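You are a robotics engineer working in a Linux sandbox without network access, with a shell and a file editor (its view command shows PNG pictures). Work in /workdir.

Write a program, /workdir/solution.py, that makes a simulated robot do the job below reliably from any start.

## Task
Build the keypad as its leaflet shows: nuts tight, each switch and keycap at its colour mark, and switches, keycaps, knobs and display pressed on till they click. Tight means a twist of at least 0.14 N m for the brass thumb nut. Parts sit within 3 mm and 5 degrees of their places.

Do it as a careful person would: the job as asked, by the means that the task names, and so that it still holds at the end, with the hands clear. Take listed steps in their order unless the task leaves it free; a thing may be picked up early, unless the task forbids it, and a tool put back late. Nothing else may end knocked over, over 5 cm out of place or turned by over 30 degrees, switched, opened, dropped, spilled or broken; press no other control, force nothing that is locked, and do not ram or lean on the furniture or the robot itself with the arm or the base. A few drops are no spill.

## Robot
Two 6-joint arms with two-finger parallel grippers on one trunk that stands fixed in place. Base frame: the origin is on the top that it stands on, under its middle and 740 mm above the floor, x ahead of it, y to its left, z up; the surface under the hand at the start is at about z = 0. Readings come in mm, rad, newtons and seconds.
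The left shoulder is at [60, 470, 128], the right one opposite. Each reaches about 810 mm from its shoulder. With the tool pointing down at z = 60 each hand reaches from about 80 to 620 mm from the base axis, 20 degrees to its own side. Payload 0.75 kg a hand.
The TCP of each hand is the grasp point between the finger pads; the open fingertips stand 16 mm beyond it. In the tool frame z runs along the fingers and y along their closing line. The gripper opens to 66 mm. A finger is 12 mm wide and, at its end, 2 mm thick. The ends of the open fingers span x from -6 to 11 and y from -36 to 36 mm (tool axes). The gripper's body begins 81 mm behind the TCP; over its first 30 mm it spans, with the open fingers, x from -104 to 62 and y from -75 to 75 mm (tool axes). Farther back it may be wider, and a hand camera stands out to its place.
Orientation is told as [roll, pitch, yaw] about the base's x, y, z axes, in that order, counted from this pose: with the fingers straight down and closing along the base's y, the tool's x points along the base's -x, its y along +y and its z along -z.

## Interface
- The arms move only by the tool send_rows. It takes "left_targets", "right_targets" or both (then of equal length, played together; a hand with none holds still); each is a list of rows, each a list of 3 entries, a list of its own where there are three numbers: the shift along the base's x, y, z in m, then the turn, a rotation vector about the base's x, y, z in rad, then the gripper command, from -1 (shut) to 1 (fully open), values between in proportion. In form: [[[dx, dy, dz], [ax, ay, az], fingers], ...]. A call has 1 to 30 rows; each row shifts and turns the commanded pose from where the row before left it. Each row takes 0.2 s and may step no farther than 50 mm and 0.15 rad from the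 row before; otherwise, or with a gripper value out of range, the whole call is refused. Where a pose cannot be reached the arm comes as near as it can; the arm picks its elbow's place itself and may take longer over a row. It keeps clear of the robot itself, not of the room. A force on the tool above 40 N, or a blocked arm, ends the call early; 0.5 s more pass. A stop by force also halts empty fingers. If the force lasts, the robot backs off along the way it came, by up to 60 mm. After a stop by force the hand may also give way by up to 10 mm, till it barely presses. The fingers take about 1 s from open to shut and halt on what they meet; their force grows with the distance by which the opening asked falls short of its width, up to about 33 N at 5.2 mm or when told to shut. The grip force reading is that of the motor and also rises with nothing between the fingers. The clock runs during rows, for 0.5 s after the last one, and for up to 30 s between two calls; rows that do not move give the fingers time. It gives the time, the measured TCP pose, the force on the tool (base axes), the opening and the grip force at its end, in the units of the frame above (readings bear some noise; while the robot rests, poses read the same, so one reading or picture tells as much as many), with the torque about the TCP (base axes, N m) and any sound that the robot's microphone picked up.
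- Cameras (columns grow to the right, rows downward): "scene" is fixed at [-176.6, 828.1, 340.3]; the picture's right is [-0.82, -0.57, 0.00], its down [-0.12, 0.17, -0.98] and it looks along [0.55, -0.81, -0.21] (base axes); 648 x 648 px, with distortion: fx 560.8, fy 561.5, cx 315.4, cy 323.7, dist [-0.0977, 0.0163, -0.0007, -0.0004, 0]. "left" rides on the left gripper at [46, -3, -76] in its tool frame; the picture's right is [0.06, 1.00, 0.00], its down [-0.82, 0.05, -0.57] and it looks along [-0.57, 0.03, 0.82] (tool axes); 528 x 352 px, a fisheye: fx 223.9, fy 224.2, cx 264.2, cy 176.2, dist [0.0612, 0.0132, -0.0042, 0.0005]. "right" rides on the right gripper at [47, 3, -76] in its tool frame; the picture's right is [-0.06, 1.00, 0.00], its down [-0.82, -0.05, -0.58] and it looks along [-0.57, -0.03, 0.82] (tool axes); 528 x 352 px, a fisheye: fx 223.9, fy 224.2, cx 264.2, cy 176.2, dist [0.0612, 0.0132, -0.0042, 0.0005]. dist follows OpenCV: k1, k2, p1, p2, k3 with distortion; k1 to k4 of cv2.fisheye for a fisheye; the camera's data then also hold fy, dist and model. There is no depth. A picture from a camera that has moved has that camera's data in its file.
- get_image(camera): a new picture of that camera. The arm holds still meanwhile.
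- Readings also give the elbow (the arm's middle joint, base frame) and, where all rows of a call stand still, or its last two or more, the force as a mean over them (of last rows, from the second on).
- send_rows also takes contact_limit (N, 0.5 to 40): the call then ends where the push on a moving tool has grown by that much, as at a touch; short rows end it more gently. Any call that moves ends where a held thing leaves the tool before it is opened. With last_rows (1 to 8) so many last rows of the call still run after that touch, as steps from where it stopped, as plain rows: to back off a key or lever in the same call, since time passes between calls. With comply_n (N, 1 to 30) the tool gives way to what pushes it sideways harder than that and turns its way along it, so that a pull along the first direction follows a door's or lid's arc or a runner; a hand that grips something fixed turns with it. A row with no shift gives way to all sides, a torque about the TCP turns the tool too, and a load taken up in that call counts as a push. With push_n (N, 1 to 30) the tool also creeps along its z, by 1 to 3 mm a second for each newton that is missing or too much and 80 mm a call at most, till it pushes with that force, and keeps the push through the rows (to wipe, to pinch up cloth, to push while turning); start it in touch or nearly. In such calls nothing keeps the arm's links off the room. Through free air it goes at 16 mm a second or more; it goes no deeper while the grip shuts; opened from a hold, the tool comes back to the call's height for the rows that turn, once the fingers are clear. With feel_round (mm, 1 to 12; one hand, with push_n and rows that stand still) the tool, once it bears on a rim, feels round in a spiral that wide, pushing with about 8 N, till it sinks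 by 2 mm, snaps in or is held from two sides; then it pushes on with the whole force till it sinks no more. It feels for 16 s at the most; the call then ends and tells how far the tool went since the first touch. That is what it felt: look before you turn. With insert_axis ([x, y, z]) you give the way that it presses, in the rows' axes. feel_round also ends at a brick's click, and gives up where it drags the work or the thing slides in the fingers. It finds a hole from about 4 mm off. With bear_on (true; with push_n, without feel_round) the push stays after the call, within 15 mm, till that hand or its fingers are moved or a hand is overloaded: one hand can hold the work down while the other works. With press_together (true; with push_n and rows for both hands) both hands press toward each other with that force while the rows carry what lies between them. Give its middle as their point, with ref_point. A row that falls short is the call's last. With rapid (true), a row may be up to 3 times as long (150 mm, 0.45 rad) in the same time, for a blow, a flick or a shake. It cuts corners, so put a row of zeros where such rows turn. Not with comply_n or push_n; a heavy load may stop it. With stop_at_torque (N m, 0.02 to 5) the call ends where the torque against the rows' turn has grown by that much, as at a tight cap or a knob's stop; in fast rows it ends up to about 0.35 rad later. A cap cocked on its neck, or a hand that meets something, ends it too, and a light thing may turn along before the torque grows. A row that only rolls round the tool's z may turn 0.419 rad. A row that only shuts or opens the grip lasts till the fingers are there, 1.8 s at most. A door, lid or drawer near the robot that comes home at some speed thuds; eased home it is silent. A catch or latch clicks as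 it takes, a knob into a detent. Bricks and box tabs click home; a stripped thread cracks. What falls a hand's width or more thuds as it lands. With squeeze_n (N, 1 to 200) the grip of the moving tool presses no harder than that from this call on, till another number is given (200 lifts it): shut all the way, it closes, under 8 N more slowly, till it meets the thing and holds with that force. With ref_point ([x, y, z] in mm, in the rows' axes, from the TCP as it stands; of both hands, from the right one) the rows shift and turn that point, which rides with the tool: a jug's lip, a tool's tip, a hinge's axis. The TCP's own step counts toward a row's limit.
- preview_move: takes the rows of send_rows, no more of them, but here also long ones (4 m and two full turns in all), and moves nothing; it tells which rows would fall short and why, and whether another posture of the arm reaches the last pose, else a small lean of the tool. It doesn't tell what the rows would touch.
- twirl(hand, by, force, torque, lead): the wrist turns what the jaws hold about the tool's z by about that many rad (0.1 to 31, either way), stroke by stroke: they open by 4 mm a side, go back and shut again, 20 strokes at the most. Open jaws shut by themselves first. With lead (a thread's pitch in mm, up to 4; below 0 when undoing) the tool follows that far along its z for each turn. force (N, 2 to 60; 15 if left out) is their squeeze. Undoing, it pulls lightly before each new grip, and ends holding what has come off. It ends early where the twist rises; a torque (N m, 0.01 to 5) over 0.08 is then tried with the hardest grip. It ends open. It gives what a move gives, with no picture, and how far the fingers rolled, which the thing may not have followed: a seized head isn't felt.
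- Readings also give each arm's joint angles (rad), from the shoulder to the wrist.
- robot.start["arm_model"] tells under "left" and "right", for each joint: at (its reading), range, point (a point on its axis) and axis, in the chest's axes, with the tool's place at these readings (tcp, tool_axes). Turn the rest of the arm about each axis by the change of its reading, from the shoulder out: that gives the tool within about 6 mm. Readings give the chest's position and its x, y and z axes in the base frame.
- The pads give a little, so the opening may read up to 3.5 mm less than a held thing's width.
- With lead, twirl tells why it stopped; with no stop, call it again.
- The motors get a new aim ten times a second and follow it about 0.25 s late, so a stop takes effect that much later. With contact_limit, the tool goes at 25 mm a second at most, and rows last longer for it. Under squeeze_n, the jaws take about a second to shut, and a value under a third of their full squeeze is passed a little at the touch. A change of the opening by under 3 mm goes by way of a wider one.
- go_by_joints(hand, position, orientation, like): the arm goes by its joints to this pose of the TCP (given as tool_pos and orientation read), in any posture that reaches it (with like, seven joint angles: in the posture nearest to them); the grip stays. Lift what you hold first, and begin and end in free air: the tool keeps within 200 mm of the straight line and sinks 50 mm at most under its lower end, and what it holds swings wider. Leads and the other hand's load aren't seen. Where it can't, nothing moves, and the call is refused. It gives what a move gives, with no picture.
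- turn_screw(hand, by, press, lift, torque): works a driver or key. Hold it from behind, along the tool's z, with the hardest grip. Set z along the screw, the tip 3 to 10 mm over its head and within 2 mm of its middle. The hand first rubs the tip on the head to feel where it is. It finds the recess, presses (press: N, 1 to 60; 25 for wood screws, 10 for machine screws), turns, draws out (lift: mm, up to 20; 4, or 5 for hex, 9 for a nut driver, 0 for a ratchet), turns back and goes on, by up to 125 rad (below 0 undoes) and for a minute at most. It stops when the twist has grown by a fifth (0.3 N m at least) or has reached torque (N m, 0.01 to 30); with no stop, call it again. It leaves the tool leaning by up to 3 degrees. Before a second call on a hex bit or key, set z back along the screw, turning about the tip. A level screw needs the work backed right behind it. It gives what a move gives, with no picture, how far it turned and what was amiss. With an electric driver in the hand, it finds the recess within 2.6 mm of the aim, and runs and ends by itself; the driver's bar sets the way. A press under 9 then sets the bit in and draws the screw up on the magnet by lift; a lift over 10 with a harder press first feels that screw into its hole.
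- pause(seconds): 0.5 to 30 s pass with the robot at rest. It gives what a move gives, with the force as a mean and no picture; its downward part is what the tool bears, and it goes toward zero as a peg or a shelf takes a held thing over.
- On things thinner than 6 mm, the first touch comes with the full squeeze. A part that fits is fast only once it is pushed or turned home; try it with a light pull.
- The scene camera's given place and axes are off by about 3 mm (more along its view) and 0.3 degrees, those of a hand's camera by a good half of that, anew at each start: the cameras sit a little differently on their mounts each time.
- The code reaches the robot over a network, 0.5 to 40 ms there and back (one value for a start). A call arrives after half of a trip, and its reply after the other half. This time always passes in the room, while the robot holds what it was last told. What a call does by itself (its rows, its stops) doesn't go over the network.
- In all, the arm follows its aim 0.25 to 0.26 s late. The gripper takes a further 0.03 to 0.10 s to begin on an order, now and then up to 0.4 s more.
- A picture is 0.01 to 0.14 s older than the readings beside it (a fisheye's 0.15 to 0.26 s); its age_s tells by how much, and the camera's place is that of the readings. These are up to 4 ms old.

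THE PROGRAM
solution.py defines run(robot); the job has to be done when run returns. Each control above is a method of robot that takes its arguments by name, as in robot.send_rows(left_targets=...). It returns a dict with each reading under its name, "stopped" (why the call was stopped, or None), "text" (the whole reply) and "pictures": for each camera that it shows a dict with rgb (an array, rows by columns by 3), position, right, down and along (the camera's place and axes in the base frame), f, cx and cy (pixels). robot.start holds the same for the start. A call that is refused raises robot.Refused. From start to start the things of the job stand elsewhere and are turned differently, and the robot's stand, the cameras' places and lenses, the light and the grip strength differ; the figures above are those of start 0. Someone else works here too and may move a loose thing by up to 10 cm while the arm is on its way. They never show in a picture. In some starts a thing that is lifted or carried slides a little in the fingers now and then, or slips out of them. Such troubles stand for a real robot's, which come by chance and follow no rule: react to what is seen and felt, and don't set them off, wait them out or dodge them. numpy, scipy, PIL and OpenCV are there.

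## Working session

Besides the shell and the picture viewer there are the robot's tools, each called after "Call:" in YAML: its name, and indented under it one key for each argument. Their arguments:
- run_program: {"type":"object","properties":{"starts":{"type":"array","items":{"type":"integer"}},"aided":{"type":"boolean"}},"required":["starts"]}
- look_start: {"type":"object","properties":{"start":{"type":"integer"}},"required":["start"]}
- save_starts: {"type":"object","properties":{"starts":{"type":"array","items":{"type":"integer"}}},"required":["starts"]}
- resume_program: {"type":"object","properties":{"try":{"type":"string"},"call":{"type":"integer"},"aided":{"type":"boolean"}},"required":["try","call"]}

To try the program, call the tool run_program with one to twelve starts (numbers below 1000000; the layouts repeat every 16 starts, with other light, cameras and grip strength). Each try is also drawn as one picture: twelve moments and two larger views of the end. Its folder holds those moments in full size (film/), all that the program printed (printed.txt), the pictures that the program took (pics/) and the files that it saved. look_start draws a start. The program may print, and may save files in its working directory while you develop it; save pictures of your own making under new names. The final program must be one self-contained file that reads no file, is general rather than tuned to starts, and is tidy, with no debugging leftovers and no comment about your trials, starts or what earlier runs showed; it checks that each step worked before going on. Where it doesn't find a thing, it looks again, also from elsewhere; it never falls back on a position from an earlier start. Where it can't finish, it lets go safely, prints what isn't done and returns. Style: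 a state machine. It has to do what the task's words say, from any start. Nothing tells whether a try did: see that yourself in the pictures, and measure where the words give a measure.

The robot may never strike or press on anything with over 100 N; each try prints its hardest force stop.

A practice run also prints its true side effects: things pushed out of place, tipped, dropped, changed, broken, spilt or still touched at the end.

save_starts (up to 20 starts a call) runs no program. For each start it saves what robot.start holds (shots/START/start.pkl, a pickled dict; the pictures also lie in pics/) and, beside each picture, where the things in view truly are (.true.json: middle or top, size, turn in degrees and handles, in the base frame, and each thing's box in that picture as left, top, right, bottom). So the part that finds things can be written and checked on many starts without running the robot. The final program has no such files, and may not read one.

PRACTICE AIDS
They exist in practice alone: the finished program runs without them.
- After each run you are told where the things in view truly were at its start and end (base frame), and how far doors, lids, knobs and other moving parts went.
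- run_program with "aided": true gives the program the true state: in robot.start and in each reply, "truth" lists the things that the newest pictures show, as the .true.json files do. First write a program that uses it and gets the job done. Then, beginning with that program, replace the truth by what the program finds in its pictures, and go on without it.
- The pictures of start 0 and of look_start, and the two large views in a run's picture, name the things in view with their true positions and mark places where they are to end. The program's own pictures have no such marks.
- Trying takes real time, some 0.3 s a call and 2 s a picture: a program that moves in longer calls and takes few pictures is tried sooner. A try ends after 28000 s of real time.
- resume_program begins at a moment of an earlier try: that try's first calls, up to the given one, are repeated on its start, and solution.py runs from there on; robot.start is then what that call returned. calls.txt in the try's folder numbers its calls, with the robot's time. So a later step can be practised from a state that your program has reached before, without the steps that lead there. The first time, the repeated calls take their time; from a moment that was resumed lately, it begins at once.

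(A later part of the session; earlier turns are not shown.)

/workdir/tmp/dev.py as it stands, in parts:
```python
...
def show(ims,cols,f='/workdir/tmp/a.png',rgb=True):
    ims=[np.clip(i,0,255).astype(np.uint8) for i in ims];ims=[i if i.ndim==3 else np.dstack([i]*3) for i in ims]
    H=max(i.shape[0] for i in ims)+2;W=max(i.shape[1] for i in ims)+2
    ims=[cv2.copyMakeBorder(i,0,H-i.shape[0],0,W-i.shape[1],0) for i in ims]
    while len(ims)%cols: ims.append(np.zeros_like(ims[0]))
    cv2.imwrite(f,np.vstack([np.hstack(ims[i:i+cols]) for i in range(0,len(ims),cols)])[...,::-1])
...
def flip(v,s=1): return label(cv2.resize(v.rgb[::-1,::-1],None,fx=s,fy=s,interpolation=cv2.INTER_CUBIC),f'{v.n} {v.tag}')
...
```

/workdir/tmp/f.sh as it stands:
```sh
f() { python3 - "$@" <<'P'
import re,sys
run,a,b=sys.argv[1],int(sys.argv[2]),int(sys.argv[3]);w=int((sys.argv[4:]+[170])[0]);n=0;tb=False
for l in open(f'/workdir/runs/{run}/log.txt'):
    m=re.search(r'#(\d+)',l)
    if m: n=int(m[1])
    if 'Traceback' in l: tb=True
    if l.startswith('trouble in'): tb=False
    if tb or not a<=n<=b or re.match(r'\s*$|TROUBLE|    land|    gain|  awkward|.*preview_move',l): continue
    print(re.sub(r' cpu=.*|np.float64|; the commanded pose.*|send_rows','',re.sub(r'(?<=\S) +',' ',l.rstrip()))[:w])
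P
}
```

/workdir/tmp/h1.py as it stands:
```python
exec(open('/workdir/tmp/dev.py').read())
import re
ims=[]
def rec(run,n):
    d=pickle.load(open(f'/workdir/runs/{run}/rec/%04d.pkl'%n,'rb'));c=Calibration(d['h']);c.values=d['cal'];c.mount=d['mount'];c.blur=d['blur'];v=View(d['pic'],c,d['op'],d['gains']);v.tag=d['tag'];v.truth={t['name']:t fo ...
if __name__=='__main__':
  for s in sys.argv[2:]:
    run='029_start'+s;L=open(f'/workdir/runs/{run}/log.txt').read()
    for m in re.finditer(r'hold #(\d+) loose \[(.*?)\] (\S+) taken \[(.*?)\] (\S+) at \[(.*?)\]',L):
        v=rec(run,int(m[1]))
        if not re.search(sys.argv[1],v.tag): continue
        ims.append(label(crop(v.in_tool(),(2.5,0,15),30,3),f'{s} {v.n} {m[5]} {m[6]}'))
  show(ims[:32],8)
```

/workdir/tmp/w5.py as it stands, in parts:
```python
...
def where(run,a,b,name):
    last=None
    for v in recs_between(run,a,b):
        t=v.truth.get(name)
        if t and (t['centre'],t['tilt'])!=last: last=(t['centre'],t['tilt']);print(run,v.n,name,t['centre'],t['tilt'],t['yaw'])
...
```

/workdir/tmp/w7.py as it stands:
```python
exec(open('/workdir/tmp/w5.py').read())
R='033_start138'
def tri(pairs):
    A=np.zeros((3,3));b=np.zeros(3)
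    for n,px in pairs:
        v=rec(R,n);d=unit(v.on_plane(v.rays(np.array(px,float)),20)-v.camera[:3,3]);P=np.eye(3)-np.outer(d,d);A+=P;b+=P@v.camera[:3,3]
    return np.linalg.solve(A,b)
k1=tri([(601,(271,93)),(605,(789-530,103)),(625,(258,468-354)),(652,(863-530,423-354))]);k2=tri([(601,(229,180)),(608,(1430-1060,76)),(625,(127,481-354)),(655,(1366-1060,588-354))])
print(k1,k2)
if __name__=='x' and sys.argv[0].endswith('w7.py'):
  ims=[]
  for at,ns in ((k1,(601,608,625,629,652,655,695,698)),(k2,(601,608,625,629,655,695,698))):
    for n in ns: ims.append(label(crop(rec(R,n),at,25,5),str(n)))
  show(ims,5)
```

```bash
cd /workdir; cat tmp/dev.py tmp/harness.py tmp/build.py; cat tmp/wrap_full.py
```

```text
import glob,pickle,sys,time,os
import numpy as np
np.set_printoptions(precision=2,suppress=True,linewidth=200)
def log(*a): print(*a)
def ps(F): return '%s %s'%(F[:3,3].round(1),np.degrees(Rotation.from_matrix(F[:3,:3]).as_euler('xyz')).round(1))
for _f in sorted(glob.glob('/workdir/src/[a-y]_*.py')): exec(compile(open(_f).read(),_f,'exec'))
def survey_data(st):
    f=glob.glob(f'/workdir/runs/01[12]_start{st}/data.pkl')[0];return pickle.load(open(f,'rb'))
def survey_views(st,h):
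    D=survey_data(st);c=Calibration(h)
    V=[View(d['pic'],c,d['r'][h+'_opening']) for d in D['data'] if d['h']==h]
    op=[v for v in V if v.opening>60];fit_mount(c,op);g=white_balance(op)
    for v in V: v.refresh(g)
    T={}
    for t in D['start']['truth']+sum([d['truth'] for d in D['data']],[]):
        n=t['name']
        if 'nut' in n: n+=str(int(t['centre'][1])//20)
        T.setdefault(n,t)
    return c,V,g,T
def show(ims,cols,f='/workdir/tmp/a.png',rgb=True):
    ims=[np.clip(i,0,255).astype(np.uint8) for i in ims];ims=[i if i.ndim==3 else np.dstack([i]*3) for i in ims]
    H=max(i.shape[0] for i in ims)+2;W=max(i.shape[1] for i in ims)+2
    ims=[cv2.copyMakeBorder(i,0,H-i.shape[0],0,W-i.shape[1],0) for i in ims]
    while len(ims)%cols: ims.append(np.zeros_like(ims[0]))
    cv2.imwrite(f,np.vstack([np.hstack(ims[i:i+cols]) for i in range(0,len(ims),cols)])[...,::-1])
def label(im,t,c=(255,255,0),at=(2,11)):
    im=np.ascontiguousarray(np.clip(im,0,255).astype(np.uint8));cv2.putText(im,str(t),at,0,.4,c,1);return im
HH={'left':{'pink':(22,.5),'orange':(22,2),'green':(16,8)},'right':{'red':(13,3),'yellow':(13,2),'green':(13,3),'blue':(13,3),'orange':(22,2),'purple':(12,3)}}
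def mosaic(V,lo,hi,z,step=1.0):
    G=ground_grid(lo,hi,z,step);S=[]
    for v in V:
        uv=v.project(G);im=sample(v.rgb,uv);im[~(v.shows(uv)&near_camera(v,G))]=np.nan;S.append(im)
    import warnings
    with warnings.catch_warnings():
        warnings.simplefilter('ignore');return np.nan_to_num(np.nanmean(S,0))
def rec_views(run):
    out=[]
    for d in pickle.load(open(glob.glob(f'/workdir/runs/{run}/rec.pkl')[0],'rb')):
        c=Calibration(d['h']);c.values=d['cal'];c.mount=d['mount'];c.blur=d.get('blur',.8);v=View(d['pic'],c,d['op'],d['gains']);v.tag=d['tag'];v.truth={t['name']:t for t in d['truth'] or []};out.append(v)
    return out
def crop(v,at,r=32,s=5):
    c=v.project(np.array(at,float));g=np.stack(np.meshgrid(np.arange(-r,r,1/s),np.arange(-r,r,1/s)),-1)
    return cv2.remap(v.rgb,(c-g).astype(np.float32),None,cv2.INTER_CUBIC)
def cal_views(st,h,f='cal1.pkl'):
    c,V,g,T=survey_views(st,h);c.values=pickle.load(open('/workdir/tmp/'+f,'rb'))[st,h];V=[v for v in V if v.opening>60]
    for v in V:v.refresh(g)
    return c,V,g,T
def recs(run):
    out={}
    for f in sorted(glob.glob(f'/workdir/runs/{run}/rec/*.pkl')):
        d=pickle.load(open(f,'rb'));c=Calibration(d['h']);c.values=d['cal'];c.mount=d['mount'];c.blur=d['blur'];v=View(d['pic'],c,d['op'],d['gains']);v.tag=d['tag'];v.truth={t['name']:t for t in d['truth'] or []};v.n=int(f[-8:-4]);out[v.n]=v
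    return out
def flip(v,s=1): return label(cv2.resize(v.rgb[::-1,::-1],None,fx=s,fy=s,interpolation=cv2.INTER_CUBIC),f'{v.n} {v.tag}')
def overlay(v,items,s=2,im=None):
    "items: (points in world, colour)"
    im=np.clip(cv2.resize(v.rgb,None,fx=s,fy=s,interpolation=cv2.INTER_CUBIC),0,255).astype(np.uint8).copy()
    for p,c in items:
        for q in (v.project(p)+.5)*s-.5:
            if np.all(abs(q)<5000): cv2.circle(im,(int(q[0]*8),int(q[1]*8)),8,c,-1,shift=3)
    return label(im[::-1,::-1],f'{getattr(v,"n","")} {getattr(v,"tag","")}')
def board_pts(v,B,F): return apply(F,measure_outlines(v,B,F,2)[0])
def looks(st):
    "close looks of run 025: list of (at,[views],truth)"
    V=recs(f'025_start{st}');B=pickle.load(open(f'/workdir/runs/025_start{st}/B.pkl','rb'));out=[]
    for i,at in enumerate(B):
        vs=[v for v in V.values() if v.tag in((i,0),(i,1))]
        if not vs or at[0]<10 or np.hypot(at[0]-60,at[1]+470)<112: continue
        p=vs[0].project(at);T=pickle.load(open(f'/workdir/runs/025_start{st}/rec/%04d.pkl'%vs[0].n,'rb'))['truth']
        near=[t for t in T if ('key ' in t['name'] or 'keycap' in t['name'] or 'nut' in t['name']) and np.linalg.norm(np.array(t['centre'][:2])-at[:2])<24]
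        out.append((at,vs,min(near,key=lambda t:np.linalg.norm(np.array(t['centre'][:2])-at[:2])) if near else None))
    return out
def run_survey(run,h='right'):
    V=[v for v in recs(run).values() if v.tag=='survey' and v.calibration.side==h];d=pickle.load(open(f'/workdir/runs/{run}/cal_{h}.pkl','rb'));T={}
    for v in V:
        c=v.calibration;c.values,c.mount,c.blur=d['cal'],d['mount'],d['blur'];v.refresh(d['gains']);T.update(v.truth)
    return V,T
# dev harness: exec'd inside solution.py during development
exec(open('/workdir/tmp/dev.py').read())
import re,traceback
LOG=open('log.txt','w')
def log(*a): print(*a,file=LOG,flush=True)
def start_no(): return int(os.getcwd().split('start')[-1].split('_')[0])
def text(r): return ' '.join(l for l in r['text'].split('\n') if not re.match(r'(left_|right_|chest|time:|stops so far|hardest press|(left|right) joints allow)',l)).strip()[:200]
def ps(F): return '%s %s'%(F[:3,3].round(1),np.degrees(Rotation.from_matrix(F[:3,:3]).as_euler('xyz')).round(1))
class Spy:
    def __init__(s,robot): s.r=robot;s.start=robot.start;s.n=0;s.truth={};s.Refused=robot.Refused;s.last=None;s.time=0;s.tag=''
    def __getattr__(s,name):
        f=getattr(s.r,name)
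        def call(**k):
            r=f(**k);s.n+=1;s.last=r;s.time=r.get('time',s.time)
            for t in r.get('truth') or []: s.truth[t['name']]=t
            if (name!='get_image' or 'heard' in r['text']) and text(r): log('  #%d'%s.n,name,{a:b for a,b in k.items() if a.startswith('stop')} or '','|',text(r))
            return r
        return call
def _look(a):
    r=a.listen(a.robot.get_image(camera=a.side));p=r['pictures'][a.side]
    d=dict(h=a.side,pic=p,tag=a.robot.tag,op=float(a.reading('opening')),truth=r.get('truth'),cal=a.calibration.values.copy(),mount=a.calibration.mount,gains=a.gains,blur=a.calibration.blur)
    os.makedirs('rec',exist_ok=True);pickle.dump(d,open('rec/%04d.pkl'%a.robot.n,'wb'))
    v=View(p,a.calibration,float(a.reading('opening')),a.gains);v.n=a.robot.n;return v
Arm.look=_look
def traced(cls):
    import functools
    for name in 'survey clear_way move_case find_board pick_board start_nut lay_board put_board_back check_board find_part pick_part set_part_down check_hold align_part press_part press_again press_from_above check_part run_nut_down take_nut_anew tighten_nut recover lose_part finish take_back final_check'.split():
        if not hasattr(cls,name): continue
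        def wrap_(f,name):
            @functools.wraps(f)
            def g(s):
                s.robot.tag=name+' '+(s.step.name if s.to_do else '');log('%s #%d t=%.0f cpu=%.0f wall=%.0f'%(s.robot.tag,s.robot.n,s.robot.time,time.process_time(),time.time()-T0));return f(s)
            return g
        setattr(cls,name,wrap_(getattr(cls,name),name))
T0=time.time();traced(Job)
def dev_run(robot,prepare=None):
    import contextlib
    J=Job(Spy(robot))
    if prepare: prepare(J)
    try:
        with contextlib.redirect_stdout(LOG): J.run()
    except Exception: log(traceback.format_exc())
    log('END t=%.0f'%J.robot.time)
import random
def VARIANT(step): return random.choice((0,0.5) if step.kind=='cap' else (0,1))
"""python3 tmp/build.py [out]: concatenates src into one file and checks it."""
import glob,sys,ast,builtins,re,symtable
out=sys.argv[1] if len(sys.argv)>1 else '/workdir/tmp/final.py'
s=''.join(l for f in sorted(glob.glob('/workdir/src/[a-y]_*.py')) for l in open(f) if not l.rstrip().endswith('#dbg'))
open(out,'w').write(s);T=symtable.symtable(s,out,'exec');G={x.get_name() for x in T.get_symbols() if x.is_assigned() or x.is_imported() or x.is_namespace()}
used=set()
def walk(t):
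    for x in t.get_symbols():
        if x.is_referenced() and (x.is_global() or t is T):
            used.add(x.get_name())
            if x.get_name() not in G and not hasattr(builtins,x.get_name()): print('UNDEFINED',x.get_name(),'in',t.get_name())
        if t.get_type()=='function' and x.is_local() and not x.is_referenced() and not x.is_parameter() and x.get_name()!='_' and not any(x.get_name() in [y.get_name() for y in c.get_symbols()] for c in t.get_children()): print('unused local',x.get_name(),'in',t.get_name())
    for c in t.get_children(): walk(c)
walk(T);print('unused globals',sorted(G-used-{'run'}))
tree=ast.parse(s);attrs={n.attr for n in ast.walk(tree) if isinstance(n,ast.Attribute) and isinstance(n.ctx,ast.Load)}
stored={n.attr for n in ast.walk(tree) if isinstance(n,ast.Attribute) and isinstance(n.ctx,ast.Store)}
meth={m.name for c in tree.body if isinstance(c,ast.ClassDef) for m in c.body if isinstance(m,ast.FunctionDef)}
print('unused methods',sorted(m for m in meth-attrs if not m.startswith('__')),'unused attributes',sorted(stored-attrs))
own={n.attr for n in ast.walk(tree) if isinstance(n,ast.Attribute) and isinstance(n.ctx,ast.Load) and (isinstance(n.value,ast.Name) and n.value.id in('self','arm','step','sighting','view') or isinstance(n.value,ast.Attribute) and n.value.attr in('arm','step'))}
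print('unknown attributes',sorted(own-meth-stored))
print(len(s.split('\n')),'lines; over 125:',[i+1 for i,l in enumerate(s.split('\n')) if len(l)>125])
exec(open('/workdir/tmp/harness.py').read())
CAP=3000
def run(robot):
    choose=Job.choose_step
    def choose_step(J):
        if J.robot.time>CAP or J.step.failures>8 if J.to_do else 0: J.left_undone+=J.to_do[:99 if J.robot.time>CAP else 1];J.to_do=J.to_do[99 if J.robot.time>CAP else 1:]
        return choose(J)
    Job.choose_step=choose_step
    dev_run(robot)
```

```bash
cd /workdir; . tmp/f.sh; f 034_start144 1520 1640 190; echo ------; f 034_start156 1350 1420 190
```

```text
check_hold white cap #1521 t=2870
  hold #1523 loose [-0.4 0. -0.6 0. -0. -0. ] 0.53 taken [-0.6 0. 0. ] 0.54 at [ 2.4 0. 19.9]
align_part white cap #1523 t=2874
  case #1525 [305.8 -16.5 9.4] [ 0. -0.1 -32.3] by [-0.9 -0.3 -0. ] 0.84 0.52 [156 27] [181 47] newest 0.84
  case #1527 [305.8 -16.4 9.5] [ 0.1 -0. -32.3] by [0. 0.1 0.1] 0.88 0.58 [311 58] [347 95] newest 0.95
  #1528  | heard: thud stopped in row 9 (right hand): the held thing left the tool
trouble in align_part: the right arm was stopped on its way: stopped in row 9 (right hand): the held thing left the tool
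recover white cap #1528 t=2884
lose_part white cap #1530 t=2886
the white cap slipped out of the fingers
trouble in lose_part: can't multiply sequence by non-int of type 'numpy.bool'
recover white cap #1538 t=2901
find_part white cap #1540 t=2904
  inspect ('cap', 'white') [272. -87. 13.] [1542] {'capwhi': 0.9, 'nutbra': 0.51} [272.5 -86.6 8. ] [ 0. 0. 11.6]
pick_part white cap #1542 t=2907
  grip cost 0.00 direct True gap 32.4 [275.9 -85.9 27.7] [ 0. 0. 11.6]
  pre #1544 [272.3 -86.9 8. ] [ 0. 0. 12.1] 0.81
  pre #1546 [270. -87. 8.] [ 0. 0. 10.3] 0.52
  shut 15.8 off [-0.48 -0.07 0.17 0. -0. -0. ]
check_hold white cap #1554 t=2932
  hold #1556 loose [-2.1 -0. -0.9 -0. -1.6 0.1] 0.53 taken [-2.3 0. 0. ] 0.53 at [ 0.8 0. 19.9]
align_part white cap #1556 t=2935
  #1557  | stopped in row 10 (right hand): the held thing left the tool
trouble in align_part: the right arm was stopped on its way: stopped in row 10 (right hand): the held thing left the tool
recover white cap #1557 t=2938
lose_part white cap #1559 t=2940
the white cap slipped out of the fingers
trouble in lose_part: can't multiply sequence by non-int of type 'numpy.bool'
recover white cap #1567 t=2955
find_part white cap #1569 t=2958
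  inspect ('cap', 'white') [ 190. -416. 12.] [1572, 1576] {'capwhi': (0.7), 'swiwhi': (0.49)} [ 191.2 -411.7 2.5] [-4.6 -8.4 0.3]
pick_part white cap #1576 t=2971
  grip cost 2.62 direct False gap 40.8 [ 195.2 -406.7 21.3] [-4.6 11.6 33.1]
  pre #1580 [ 190.8 -412. 2.4] [-8.1 -9.1 0.1] 0.56
  pre #1582 [ 190.5 -412.1 1.6] [-10.1 -14.6 0.7] 0.49
  #1584  | stopped in row 12 (right hand): the force on the tool passed its limit at 45 N (the readings are from after the stop)
trouble in pick_part: the right arm was stopped on its way: stopped in row 12 (right hand): the force on the tool passed its limit at 45 N (the readings are from after the stop)
recover white cap #1584 t=2994
find_part white cap #1586 t=2996
  inspect ('cap', 'white') [ 190. -411. 7.] [1589, 1592] {'capwhi': (0.67), 'swiwhi': (0.51)} [ 190. -411.5 4. ] [17.3 4.3 92. ]
pick_part white cap #1592 t=3006
  grip cost 2.12 direct False gap 32.4 [ 200.4 -409.5 25.7] [-4.5 17.3 0.7]
  pre #1596 [ 190. -411.7 4.2] [-4.9 14.8 0.3] 0.54
  pre #1598 [ 189.9 -412. 4.4] [-9.4 15.4 -1.7] 0.58
trouble in pick_part: the fingers missed the white cap
recover white cap #1604 t=3035
find_part white cap #1606 t=3038
  inspect ('cap', 'white') [ 191. -411. 8.] [1609, 1612] {'capwhi': (0.67), 'swiwhi': (0.51)} [ 190.2 -411.4 4.3] [14.6 3. 90.4]
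pick_part white cap #1612 t=3049
  grip cost 1.90 direct False gap 36.599999999999994 [ 198.9 -407.8 26.5] [-3.1 14.6 16.8]
  pre #1616 [ 189.8 -411.8 5.3] [-0.2 17.1 0.9] 0.60
  pre #1618 [ 189.8 -411.7 5.6] [ 0.7 16.5 0.7] 0.58
trouble in pick_part: the fingers missed the white cap
recover white cap #1622 t=3073
finish #1624 t=3075
not done: green switch, white cap, green cap, yellow cap, purple display, grey knob, grey knob
END t=3082
------
find_part yellow cap #1351 t=2535
  inspect ('cap', 'yellow') [ 343. -276. 13.] [1353] {'capyel': 1.08, 'nutbra': 0.65} [ 343.2 -276.2 8. ] [ 0. 0. 55.1]
pick_part yellow cap #1353 t=2538
  grip cost 0.00 direct True gap 32.4 [ 345.2 -273.3 27.7] [ 0. 0. 55.1]
  pre #1355 [ 342.4 -276.3 8. ] [ 0. 0. 54.4] 1.04
  pre #1357 [ 342.5 -276.3 8. ] [ 0. 0. 54.8] 0.95
  shut 16.5 off [ 0.54 -0.29 -0.63 -0. 0. -0.01]
check_hold yellow cap #1364 t=2563
  hold #1366 loose [-0.8 -0. 0.7 -0. 1.3 0.2] 0.69 taken [-0.6 -0. 0. ] 0.68 at [ 3.4 -0. 19.1]
align_part yellow cap #1366 t=2567
  case #1368 [309.1 -12.1 8.5] [ -0. 0.1 -30.2] by [ 0.4 -0.5 -1.2] 0.77 0.58 [116 15] [146 21] newest 0.77
  case #1370 [309.2 -11.5 9.2] [ 0. 0.1 -30.5] by [-0.2 0.6 0.7] 0.67 0.53 [209 37] [307 65] newest 0.75
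  hover miss [ 0. 0.3 1.1 0.1 0. -0. ]
press_part yellow cap #1373 t=2583
    press lightly 12.2 0.6/4 0.6/7 0.9/9 0.9/12
  pressed [] [0.1 3.2 9.9]
  #1379  | the right tool went since the first touch: [1.2, 3.2, -0.1]
  felt round [] [-0.5 3.4 10. ]
trouble in press_part: the yellow cap did not go in
recover yellow cap #1379 t=2606
check_hold yellow cap #1381 t=2608
  hold #1383 loose [-0.2 0. 0.8 -0. 1.5 0.2] 0.70 taken [0. 0. 0.] 0.69 at [ 3.5 0. 19.1]
align_part yellow cap #1383 t=2610
  case #1385 [309. -11.6 9.1] [ -0. 0. -30.3] by [-0.1 -0.2 -0.1] 0.77 0.54 [114 14] [143 21] newest 0.77
  case #1387 [308.9 -11.6 9.3] [ -0. 0.1 -30.2] by [-0. -0. 0.3] 0.75 0.57 [233 39] [307 64] newest 0.71
  hover miss [-0.2 0.4 0.5 0. -0.2 -0.1]
press_part yellow cap #1388 t=2621
    press lightly 12.8 0.9/1 1.3/6 1.6/8 1.7/11
  pressed [] [-0.3 3.2 9.8]
  #1394  | the right tool went since the first touch: [1.1, 3.2, -0.2]
  felt round [] [-0.9 3.3 9.8]
trouble in press_part: the yellow cap did not go in
recover yellow cap #1394 t=2643
check_hold yellow cap #1396 t=2646
  hold #1398 loose [-0.2 -0. 0.9 0. 1.6 0.2] 0.69 taken [ 0. -0. 0.] 0.68 at [ 3.5 0. 19.1]
align_part yellow cap #1398 t=2648
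  case #1400 [309.1 -11.4 8.3] [ -0. 0. -30.3] by [ 0.1 0.3 -1. ] 0.79 0.48 [117 10] [144 16] newest 0.79
  case #1402 [309.2 -11.6 8.9] [ -0. 0.1 -30.2] by [ 0.2 -0.1 0.5] 0.75 0.46 [234 30] [309 60] newest 0.75
  hover miss [ 0.4 0. -0.5 0.2 -0.2 -0.1]
press_part yellow cap #1404 t=2661
    press lightly 13.8 1.6/2 1.9/6 2.3/8 2.3/11
  pressed [] [-0.7 2.3 10.1]
  #1410  | the right tool went since the first touch: [2.0, 3.7, 0.0] stopped in row 28 (right hand): it sank and bears again, or is held from two sides
  felt round [] [-1.1 3.8 10.3]
trouble in press_part: the yellow cap did not go in
recover yellow cap #1410 t=2672
set_part_down yellow cap #1412 t=2675
  hold #1414 loose [ 0.3 0. 1.6 0. 12.6 0.1] 0.60 taken [0.3 0. 1.6] 0.60 at [ 3.8 0. 20.7]
  set down [ 294. -226. 8.] [0. 0. 0.] tool [ 297.5 -226. 27.1] [0. 0. 0.]
    felt after 9.4 lost 3.1 push 9.5
```

```bash
cd /workdir; . tmp/f.sh; f 034_start151 640 800 190; cat tmp/w5.py tmp/w8.py tmp/w9.py
```

```text
  pre #641 [ 371.5 -368.4 8. ] [0. 0. 1.5] 0.91
  shut 13.6 off [-0.1 -0.07 -0.4 -0. 0. 0. ]
check_hold blue switch #647 t=1272
  hold #649 loose [-0.1 -0.1 1. -0. 1. 0. ] 0.66 taken [ 0.2 -0.1 0. ] 0.65 at [ 3.6 -0.1 23.3]
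align_part blue switch #649 t=1278
  case #651 [314.3 -23.1 9.6] [ -0. -0.2 -34.2] by [-0.2 -0.1 0.1] 0.80 0.74 [139 37] [169 45] newest 0.79
  case #653 [314.4 -22.9 9.4] [ 0. -0.2 -34.2] by [-0. 0.2 -0.1] 0.77 0.70 [269 71] [346 97] newest 0.74
  hover miss [ 0.6 0.1 0. -0.1 -0. 0.1]
press_part blue switch #655 t=1292
    press lightly 10.3 2.6/0 5.1/1 7.3/2 7.7/4 7.9/7 8.0/11
  pressed [] [-1.8 1.5 5.1]
  #663  | the right tool went since the first touch: [1.3, -1.5, -4.1] heard: snap stopped in row 30 (right hand): it sank and bears again, or is held from two sides
  felt round [1] [0.5 0.2 1.2]
DONE blue switch failures 2
find_part white switch #667 t=1312
  inspect ('switch', 'white') [ 225. -242. 16.] [669] {'swiwhi': 0.96, 'capwhi': 0.68, 'nutbra': 0.47, 'knogre': 0.63} [ 224.7 -242.3 8. ] [ 0. 0. 75.8]
pick_part white switch #669 t=1315
  grip cost 0.00 direct True gap 30.6 [ 225.6 -238.9 31.7] [ 0. 0. 75.8]
  pre #671 [ 224.5 -242.5 8. ] [ 0. 0. 76.6] 0.83
  pre #673 [ 224.3 -242.2 8. ] [ 0. 0. 76.4] 0.78
  shut 13.9 off [-0.94 0.62 -0.46 -0. -0. 0. ]
check_hold white switch #682 t=1345
  hold #684 loose [ 1.2 -0.1 0.5 -0.1 5.3 0.1] 0.60 taken [ 0.5 -0.1 0. ] 0.63 at [ 3.1 -0.1 23.2]
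align_part white switch #684 t=1350
  case #686 [313.9 -23.1 9.2] [ -0. 0.1 -34.1] by [-0.3 -0.5 -0.2] 0.77 0.87 [148 45] [188 47] newest 0.77
  #687  | stopped in row 13 (right hand): the held thing left the tool
trouble in align_part: the right arm was stopped on its way: stopped in row 13 (right hand): the held thing left the tool
recover white switch #687 t=1358
lose_part white switch #689 t=1360
the white switch slipped out of the fingers
trouble in lose_part: can't multiply sequence by non-int of type 'numpy.bool'
recover white switch #696 t=1373
find_part white switch #698 t=1377
  inspect ('switch', 'white') [ 478. -418. 12.] [700, 703] {'swiwhi': (0.45), 'capwhi': (0.46)} [ 484. -424.6 7.2] [ 92.9 -3.7 -179.5]
find_part white switch #703 t=1390
  inspect ('switch', 'white') [ 385. -414. 12.] [705, 707] {'swiwhi': (0.36), 'capwhi': (0.46)} [ 378.5 -422.8 5.2] [ 52.1 -0.9 179.7]
find_part white switch #707 t=1403
  inspect ('switch', 'white') [ 201. -409. 9.] [710, 713] {'swiwhi': (0.52), 'capwhi': (0.65)} [ 202.5 -425.3 0.8] [ 78.2 -2.4 -179.9]
trouble in find_part: the white switch is not where it had been
recover white switch #723 t=1446
find_part white switch #725 t=1451
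  inspect ('switch', 'white') [ 332. -400. 13.] [728, 731] {}
trouble in find_part: can't multiply sequence by non-int of type 'numpy.bool'
recover white switch #737 t=1478
find_part white switch #739 t=1484
  inspect ('switch', 'white') [ 368. -271. 12.] [741, 744] {'capwhi': (0.68)}
find_part white switch #744 t=1495
  inspect ('switch', 'white') [ 202. -410. 12.] [747, 751] {'swiwhi': (0.52), 'capwhi': (0.68)} [ 202.7 -426.1 1.5] [ 86.6 -5.7 -179.4]
find_part white switch #751 t=1513
  inspect ('switch', 'white') [ 465. -412. 12.] [754, 757] {'capwhi': (0.6)}
find_part white switch #757 t=1530
  inspect ('switch', 'white') [ 315. -254. 13.] [759, 761] {'capwhi': (0.34)}
trouble in find_part: can't multiply sequence by non-int of type 'numpy.bool'
recover white switch #768 t=1564
find_part white switch #770 t=1569
  inspect ('switch', 'white') [ 333. -402. 13.] [772, 775] {}
trouble in find_part: can't multiply sequence by non-int of type 'numpy.bool'
recover white switch #782 t=1600
find_part white switch #784 t=1606
  inspect ('switch', 'white') [ 203. -412. 12.] [787, 791] {'swiwhi': (0.53), 'capwhi': (0.68)} [ 203.1 -426.5 2.2] [ 87.8 -5.7 -179.5]
find_part white switch #791 t=1620
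  inspect ('switch', 'white') [ 315. -253. 13.] [794, 796] {}
trouble in find_part: the white switch is not where it had been
__name__='x'
exec(open('/workdir/tmp/h1.py').read())
def recs_between(run,a,b): return [rec(run,int(f[-8:-4])) for f in sorted(glob.glob(f'/workdir/runs/{run}/rec/*.pkl')) if a<=int(f[-8:-4])<=b]
def where(run,a,b,name):
    last=None
    for v in recs_between(run,a,b):
        t=v.truth.get(name)
        if t and (t['centre'],t['tilt'])!=last: last=(t['centre'],t['tilt']);print(run,v.n,name,t['centre'],t['tilt'],t['yaw'])
def near_views(run,a,b,at,k):
    V=[v for v in recs_between(run,a,b) if near_camera(v,np.array(at,float),1.3) and v.shows(v.project(np.array([at],float))).all()]
    return sorted(sorted(V,key=lambda v:np.linalg.norm(v.camera[:3,3]-at))[:k],key=lambda v:v.n)
if sys.argv[0].endswith('w5.py'):
    where('033_start133',300,430,'blue key switch');where('033_start133',0,430,'blue keycap');where('033_start137',460,640,'white key switch');where('033_start137',460,640,'keypad case');where('033_start140',377,540,'brown key switch');where('033_start132',420,680,'brown key switch')
    ims=[]
    for run,a,b,at in (('033_start133',316,423,(250,-235,14)),('033_start137',477,540,(335,0,28)),('033_start140',377,490,(279,-120,14))):
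        for v in near_views(run,a,b,at,6): ims.append(label(crop(v,at,40,3),f'{run[-3:]} {v.n}'))
    show(ims,6)
exec(open('/workdir/tmp/w7.py').read())
def insp(run,ns,at,part,floor):
    V=[rec(run,n) for n in ns];it=iter(V)
    s=Sighting(np.array(at,float),.5,{},True,floor);t=time.time();s.inspect(lambda e:next(it),part,[])
    print(run,ns,{p[0][:3]+p[1][:3]:round(float(f[0]),2) for p,f in s.fits.items()},(ps(s.fits[part][1]),s.middle(part).round(1)) if part in s.fits else '','%.1fs'%(time.time()-t))
    return s
K=('knob','grey')
if sys.argv[0].endswith('w8.py'):
  for ns in ((625,629),(695,698),(652,655),(601,608)): insp(R,ns,(198,16,27),K,23.4)
  for ns in ((625,655),(601,608),(625,608)): insp(R,ns,(145,99,12),K,None)
  print('false')
  for ns,at,fl in (((617,621),(182,-412,12),None),((647,649),(449,-405,12),None),((658,661),(462,-412,12),None),((632,634),(338,-49,48),23.4),((636,638),(289,-22,42),23.4),((641,644),(184,-392,12),None),((610,612),(307,-381,11),None)): insp(R,ns,at,K,fl)
  insp('033_start140',(485,487),(279,-120,14),('switch','brown'),None)
exec(open('/workdir/tmp/w8.py').read())
R='033_start133'
def fs(run,a,b,region,part):
    V=[v for v in recs_between(run,a,b)]
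    t=time.time();S=find_sightings(V,np.array([(900,0,0),(901,0,0),(901,1,0)],float),np.array(region));print(run,len(V),'views %.0fs'%(time.time()-t))
    for s in S: s.try_lying(V,part)
    print('%.0fs'%(time.time()-t))
    for s in sorted(S,key=lambda s:-s.rating(part,s.best()[1]))[:5]: print(s.at.round(),'%.2f'%s.clearness,'%.2f'%s.rating(part,s.best()[1]),{p[0][:3]+p[1][:3]:round(float(f[0]),2) for p,f in s.fits.items()})
fs(R,346,394,SMALL_PARTS_REGION,('switch','blue'))
fs('033_start138',601,608,[(60,-130),(330,130)],K)
fs('033_start140',377,392,[(150,-250),(400,10)],('switch','brown'))
V=near_views(R,316,423,(250,-235,14),6);print([v.n for v in V])
for a,b in ((0,1),(2,3),(4,5)): 
    it=iter([V[a],V[b]]);s=Sighting(np.array([247,-228,12.]),.5,{});s.inspect(lambda e:next(it),('switch','blue'),[np.array((253,-250,13))]);print(s.at,{p[0][:3]+p[1][:3]:round(float(f[0]),2) for p,f in s.fits.items()})
```

```bash
cd /workdir; cat > tmp/x1.py <<'E'
import sys;sys.argv=['x']
exec(open('/workdir/tmp/w5.py').read())
where('034_start144',1540,1630,'white keycap')
where('034_start156',1100,1420,'yellow key switch');where('034_start156',1300,1620,'yellow keycap')
ims=[flip(rec('034_start144',n)) for n in (1572,1576,1580)]+[flip(rec('034_start156',n)) for n in (1368,1370,1385)]
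show(ims,3)
E
python3 tmp/x1.py; . tmp/f.sh; f 034_start156 1410 1640 150 | head -120
```

```text
034_start144 1542 white keycap [276.0, -86.0, 13.0] 0 12.0
034_start144 1556 white keycap [274.0, -83.0, 58.0] 1 -33.0
034_start144 1562 white keycap [364.0, -52.0, 34.0] 107 -161.0
034_start156 1101 yellow key switch [342.0, -45.0, 29.0] 0 150.0
  #1410  | the right tool went since the first touch: [2.0, 3.7, 0.0] stopped in row 28 (right hand): it sank and bears again, or is held from two sid
  felt round [] [-1.1 3.8 10.3]
trouble in press_part: the yellow cap did not go in
recover yellow cap #1410 t=2672
set_part_down yellow cap #1412 t=2675
  hold #1414 loose [ 0.3 0. 1.6 0. 12.6 0.1] 0.60 taken [0.3 0. 1.6] 0.60 at [ 3.8 0. 20.7]
  set down [ 294. -226. 8.] [0. 0. 0.] tool [ 297.5 -226. 27.1] [0. 0. 0.]
    felt after 9.4 lost 3.1 push 9.5
find_part yellow cap #1425 t=2696
  inspect ('cap', 'yellow') [ 293. -227. 11.] [1427, 1429] {'capyel': 1.07} [ 293.1 -226.7 6.4] [-0.5 -0.2 0.3]
pick_part yellow cap #1429 t=2705
  grip cost 0.00 direct True gap 32.4 [ 296.6 -226.7 27.7] [0. 0. 0.3]
  pre #1432 [ 292.9 -227. 8. ] [0. 0. 0.2] 1.07
  pre #1434 [ 293.2 -226.6 8. ] [ 0. 0. -1.1] 0.93
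  shut 16.1 off [-0.38 0.81 -0.52 0. -0. 0. ]
check_hold yellow cap #1438 t=2727
  hold #1440 loose [ 0.3 -0. 0.9 0. 2.6 0.3] 0.68 taken [0.4 0. 0. ] 0.67 at [ 3.6 0. 19.2]
align_part yellow cap #1440 t=2730
  case #1442 [309. -11.6 8.9] [ -0. 0. -30.3] by [-0.2 -0.1 0. ] 0.79 0.58 [118 15] [145 21] newest 0.79
  case #1444 [309.1 -11.5 9. ] [ -0. 0.1 -30.4] by [0. 0.1 0.1] 0.76 0.53 [236 37] [304 65] newest 0.75
  hover miss [-0.6 -0.3 -0.2 -0.1 0. 0. ]
press_part yellow cap #1446 t=2743
  #1453  | heard: snap
    press lightly 13.5 3.1/-1 4.7/1 7.7/-1 9.4/-1 9.7/6 9.9/8 10.8/11
  pressed [1] [-0.4 0.6 1.3]
DONE yellow cap failures 4
find_part purple display #1457 t=2757
  inspect ('display', 'purple') [ 408. -450. 3.] [1459, 1461] {'dispur': 1.01} [ 408.3 -449.9 -1.5] [ -0.2 -0.1 -126. ]
pick_part purple display #1461 t=2767
  grip cost 0.40 direct True gap 44.5 [ 411.1 -451.9 19.2] [ 0. 0. -36.]
  pre #1464 [ 407.9 -449.9 0. ] [ 0. 0. -126.1] 1.06
  pre #1466 [ 408.2 -449.5 0. ] [ 0. 0. -126.1] 1.02
  shut 37.0 off [ 0.39 -0.33 -0.39 0. -0. -0.01]
check_hold purple display #1471 t=2790
  hold #1473 loose [-0.4 -0. 0.6 0. 0.9 0.1] 0.81 taken [-0.2 0. 0. ] 0.81 at [ 3.7 0. 18.8]
align_part purple display #1473 t=2794
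  case #1475 [309.8 -12.1 9.4] [ -0. 0. -30.3] by [ 0.9 -0.1 0.4] 0.67 0.59 [206 59] [304 95] newest 0.68
  case #1477 [309.6 -11.8 9.5] [ -0. -0.1 -30.3] by [-0.3 0.1 0.1] 0.69 0.60 [420 130] [608 213] newest 0.71
  hover miss [ 0.1 -0.5 -0.7 -0. 0.4 0.1]
press_part purple display #1481 t=2815
  #1489  | heard: snap
    press lightly 10.5 1.8/0 4.6/0 5.6/2 6.8/2 8.0/4 9.0/5 10.5/6 12.3/8
  pressed [1] [-0.1 0.5 0.4]
DONE purple display failures 0
find_part grey knob #1493 t=2829
  inspect ('knob', 'grey') [ 427. -355. 15.] [1495] {'capwhi': 0.72, 'knogre': 0.9} [ 426.5 -355.4 8. ] [0. 0. 0.]
pick_part grey knob #1495 t=2833
  grip cost 0.00 direct True gap 34.69615506024416 [ 428.3 -352.4 28.2] [ 0. 0. 60.]
  pre #1497 [ 426.5 -355.1 8. ] [ 0. 0. 60.] 0.76
  pre #1499 [ 427. -354.6 8. ] [ 0. 0. 60.] 0.70
  shut 18.4 off [ 0.13 0.68 -0.34 -0. -0. 0. ]
check_hold grey knob #1505 t=2857
  hold #1507 loose [-0.7 -0. -0.2 0.1 -0.2 0. ] 0.45 taken [-0.6 0.1 -0. ] 0.46 at [ 3. 0.1 19.9]
align_part grey knob #1507 t=2861
  case #1509 [309.9 -11.7 8.6] [ -0. -0. -30.3] by [ 0.2 0.2 -0.9] 0.71 0.81 [68 47] [91 53] newest 0.71
  case #1511 [310. -12.1 9. ] [ -0. -0.1 -30.5] by [ 0.2 -0.2 0.4] 0.69 0.72 [148 55] [210 71] newest 0.64
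  hover miss [-0.5 0.2 -0.5 -0.1 -0. -0.1]
press_part grey knob #1513 t=2875
  #1524  | heard: snap
    press lightly 13.0 5.2/2 5.2/2 7.5/3 8.6/2 9.1/4 11.5/2 14.1/1 15.8/2 17.8/2 18.8/3 19.8/6
  pressed [1] [-1.1 0.8 -0.8]
DONE grey knob failures 0
find_part grey knob #1528 t=2892
  inspect ('knob', 'grey') [ 412. -239. 14.] [1530, 1532] {'knogre': 0.86} [ 411.9 -238.2 6.8] [ 6.3 3.3 -1.7]
pick_part grey knob #1532 t=2902
  grip cost 0.00 direct True gap 34.69615506024416 [ 415.4 -238.4 28.2] [ 0. 0. -1.7]
  pre #1534 [ 412.3 -239.4 8. ] [ 0. 0. -1.7] 0.81
  pre #1536 [ 412.5 -239.6 8. ] [ 0. 0. -1.7] 0.78
  shut 19.0 off [ 0.86 -0.11 -0.31 0. 0. 0. ]
check_hold grey knob #1542 t=2924
  hold #1544 loose [-1.4 -0.1 2.2 0. -1. -0. ] 0.43 taken [-0.1 -0.2 0. ] 0.43 at [ 4.2 -0.2 19.9]
align_part grey knob #1544 t=2927
  case #1546 [309.5 -12.2 8.5] [ -0. 0. -30.3] by [-0.3 -0.4 -0.5] 0.70 0.64 [61 37] [82 53] newest 0.74
  case #1548 [309.5 -12.3 8.6] [ -0.1 0.1 -30.3] by [-0. -0. 0.1] 0.73 0.68 [136 42] [181 57] newest 0.75
  hover miss [-0.7 0.6 -0.8 -0.1 0.2 -0. ]
  hover miss [ 0.2 0.3 -1.7 -0.2 -0.1 0.2]
press_part grey knob #1556 t=2959
  #1565  | heard: snap
    press lightly 14.2 1.0/0 4.6/-0 6.3/0 9.3/0 12.2/1 13.8/0 17.1/0 19.5/2 20.4/6
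  pressed [1] [ 0. 0.9 -0.2]
DONE grey knob failures 0
JOB t=2974 undone ['green cap'] deficit 0
finish #1569 t=2974
not done: green cap
END t=2981
```

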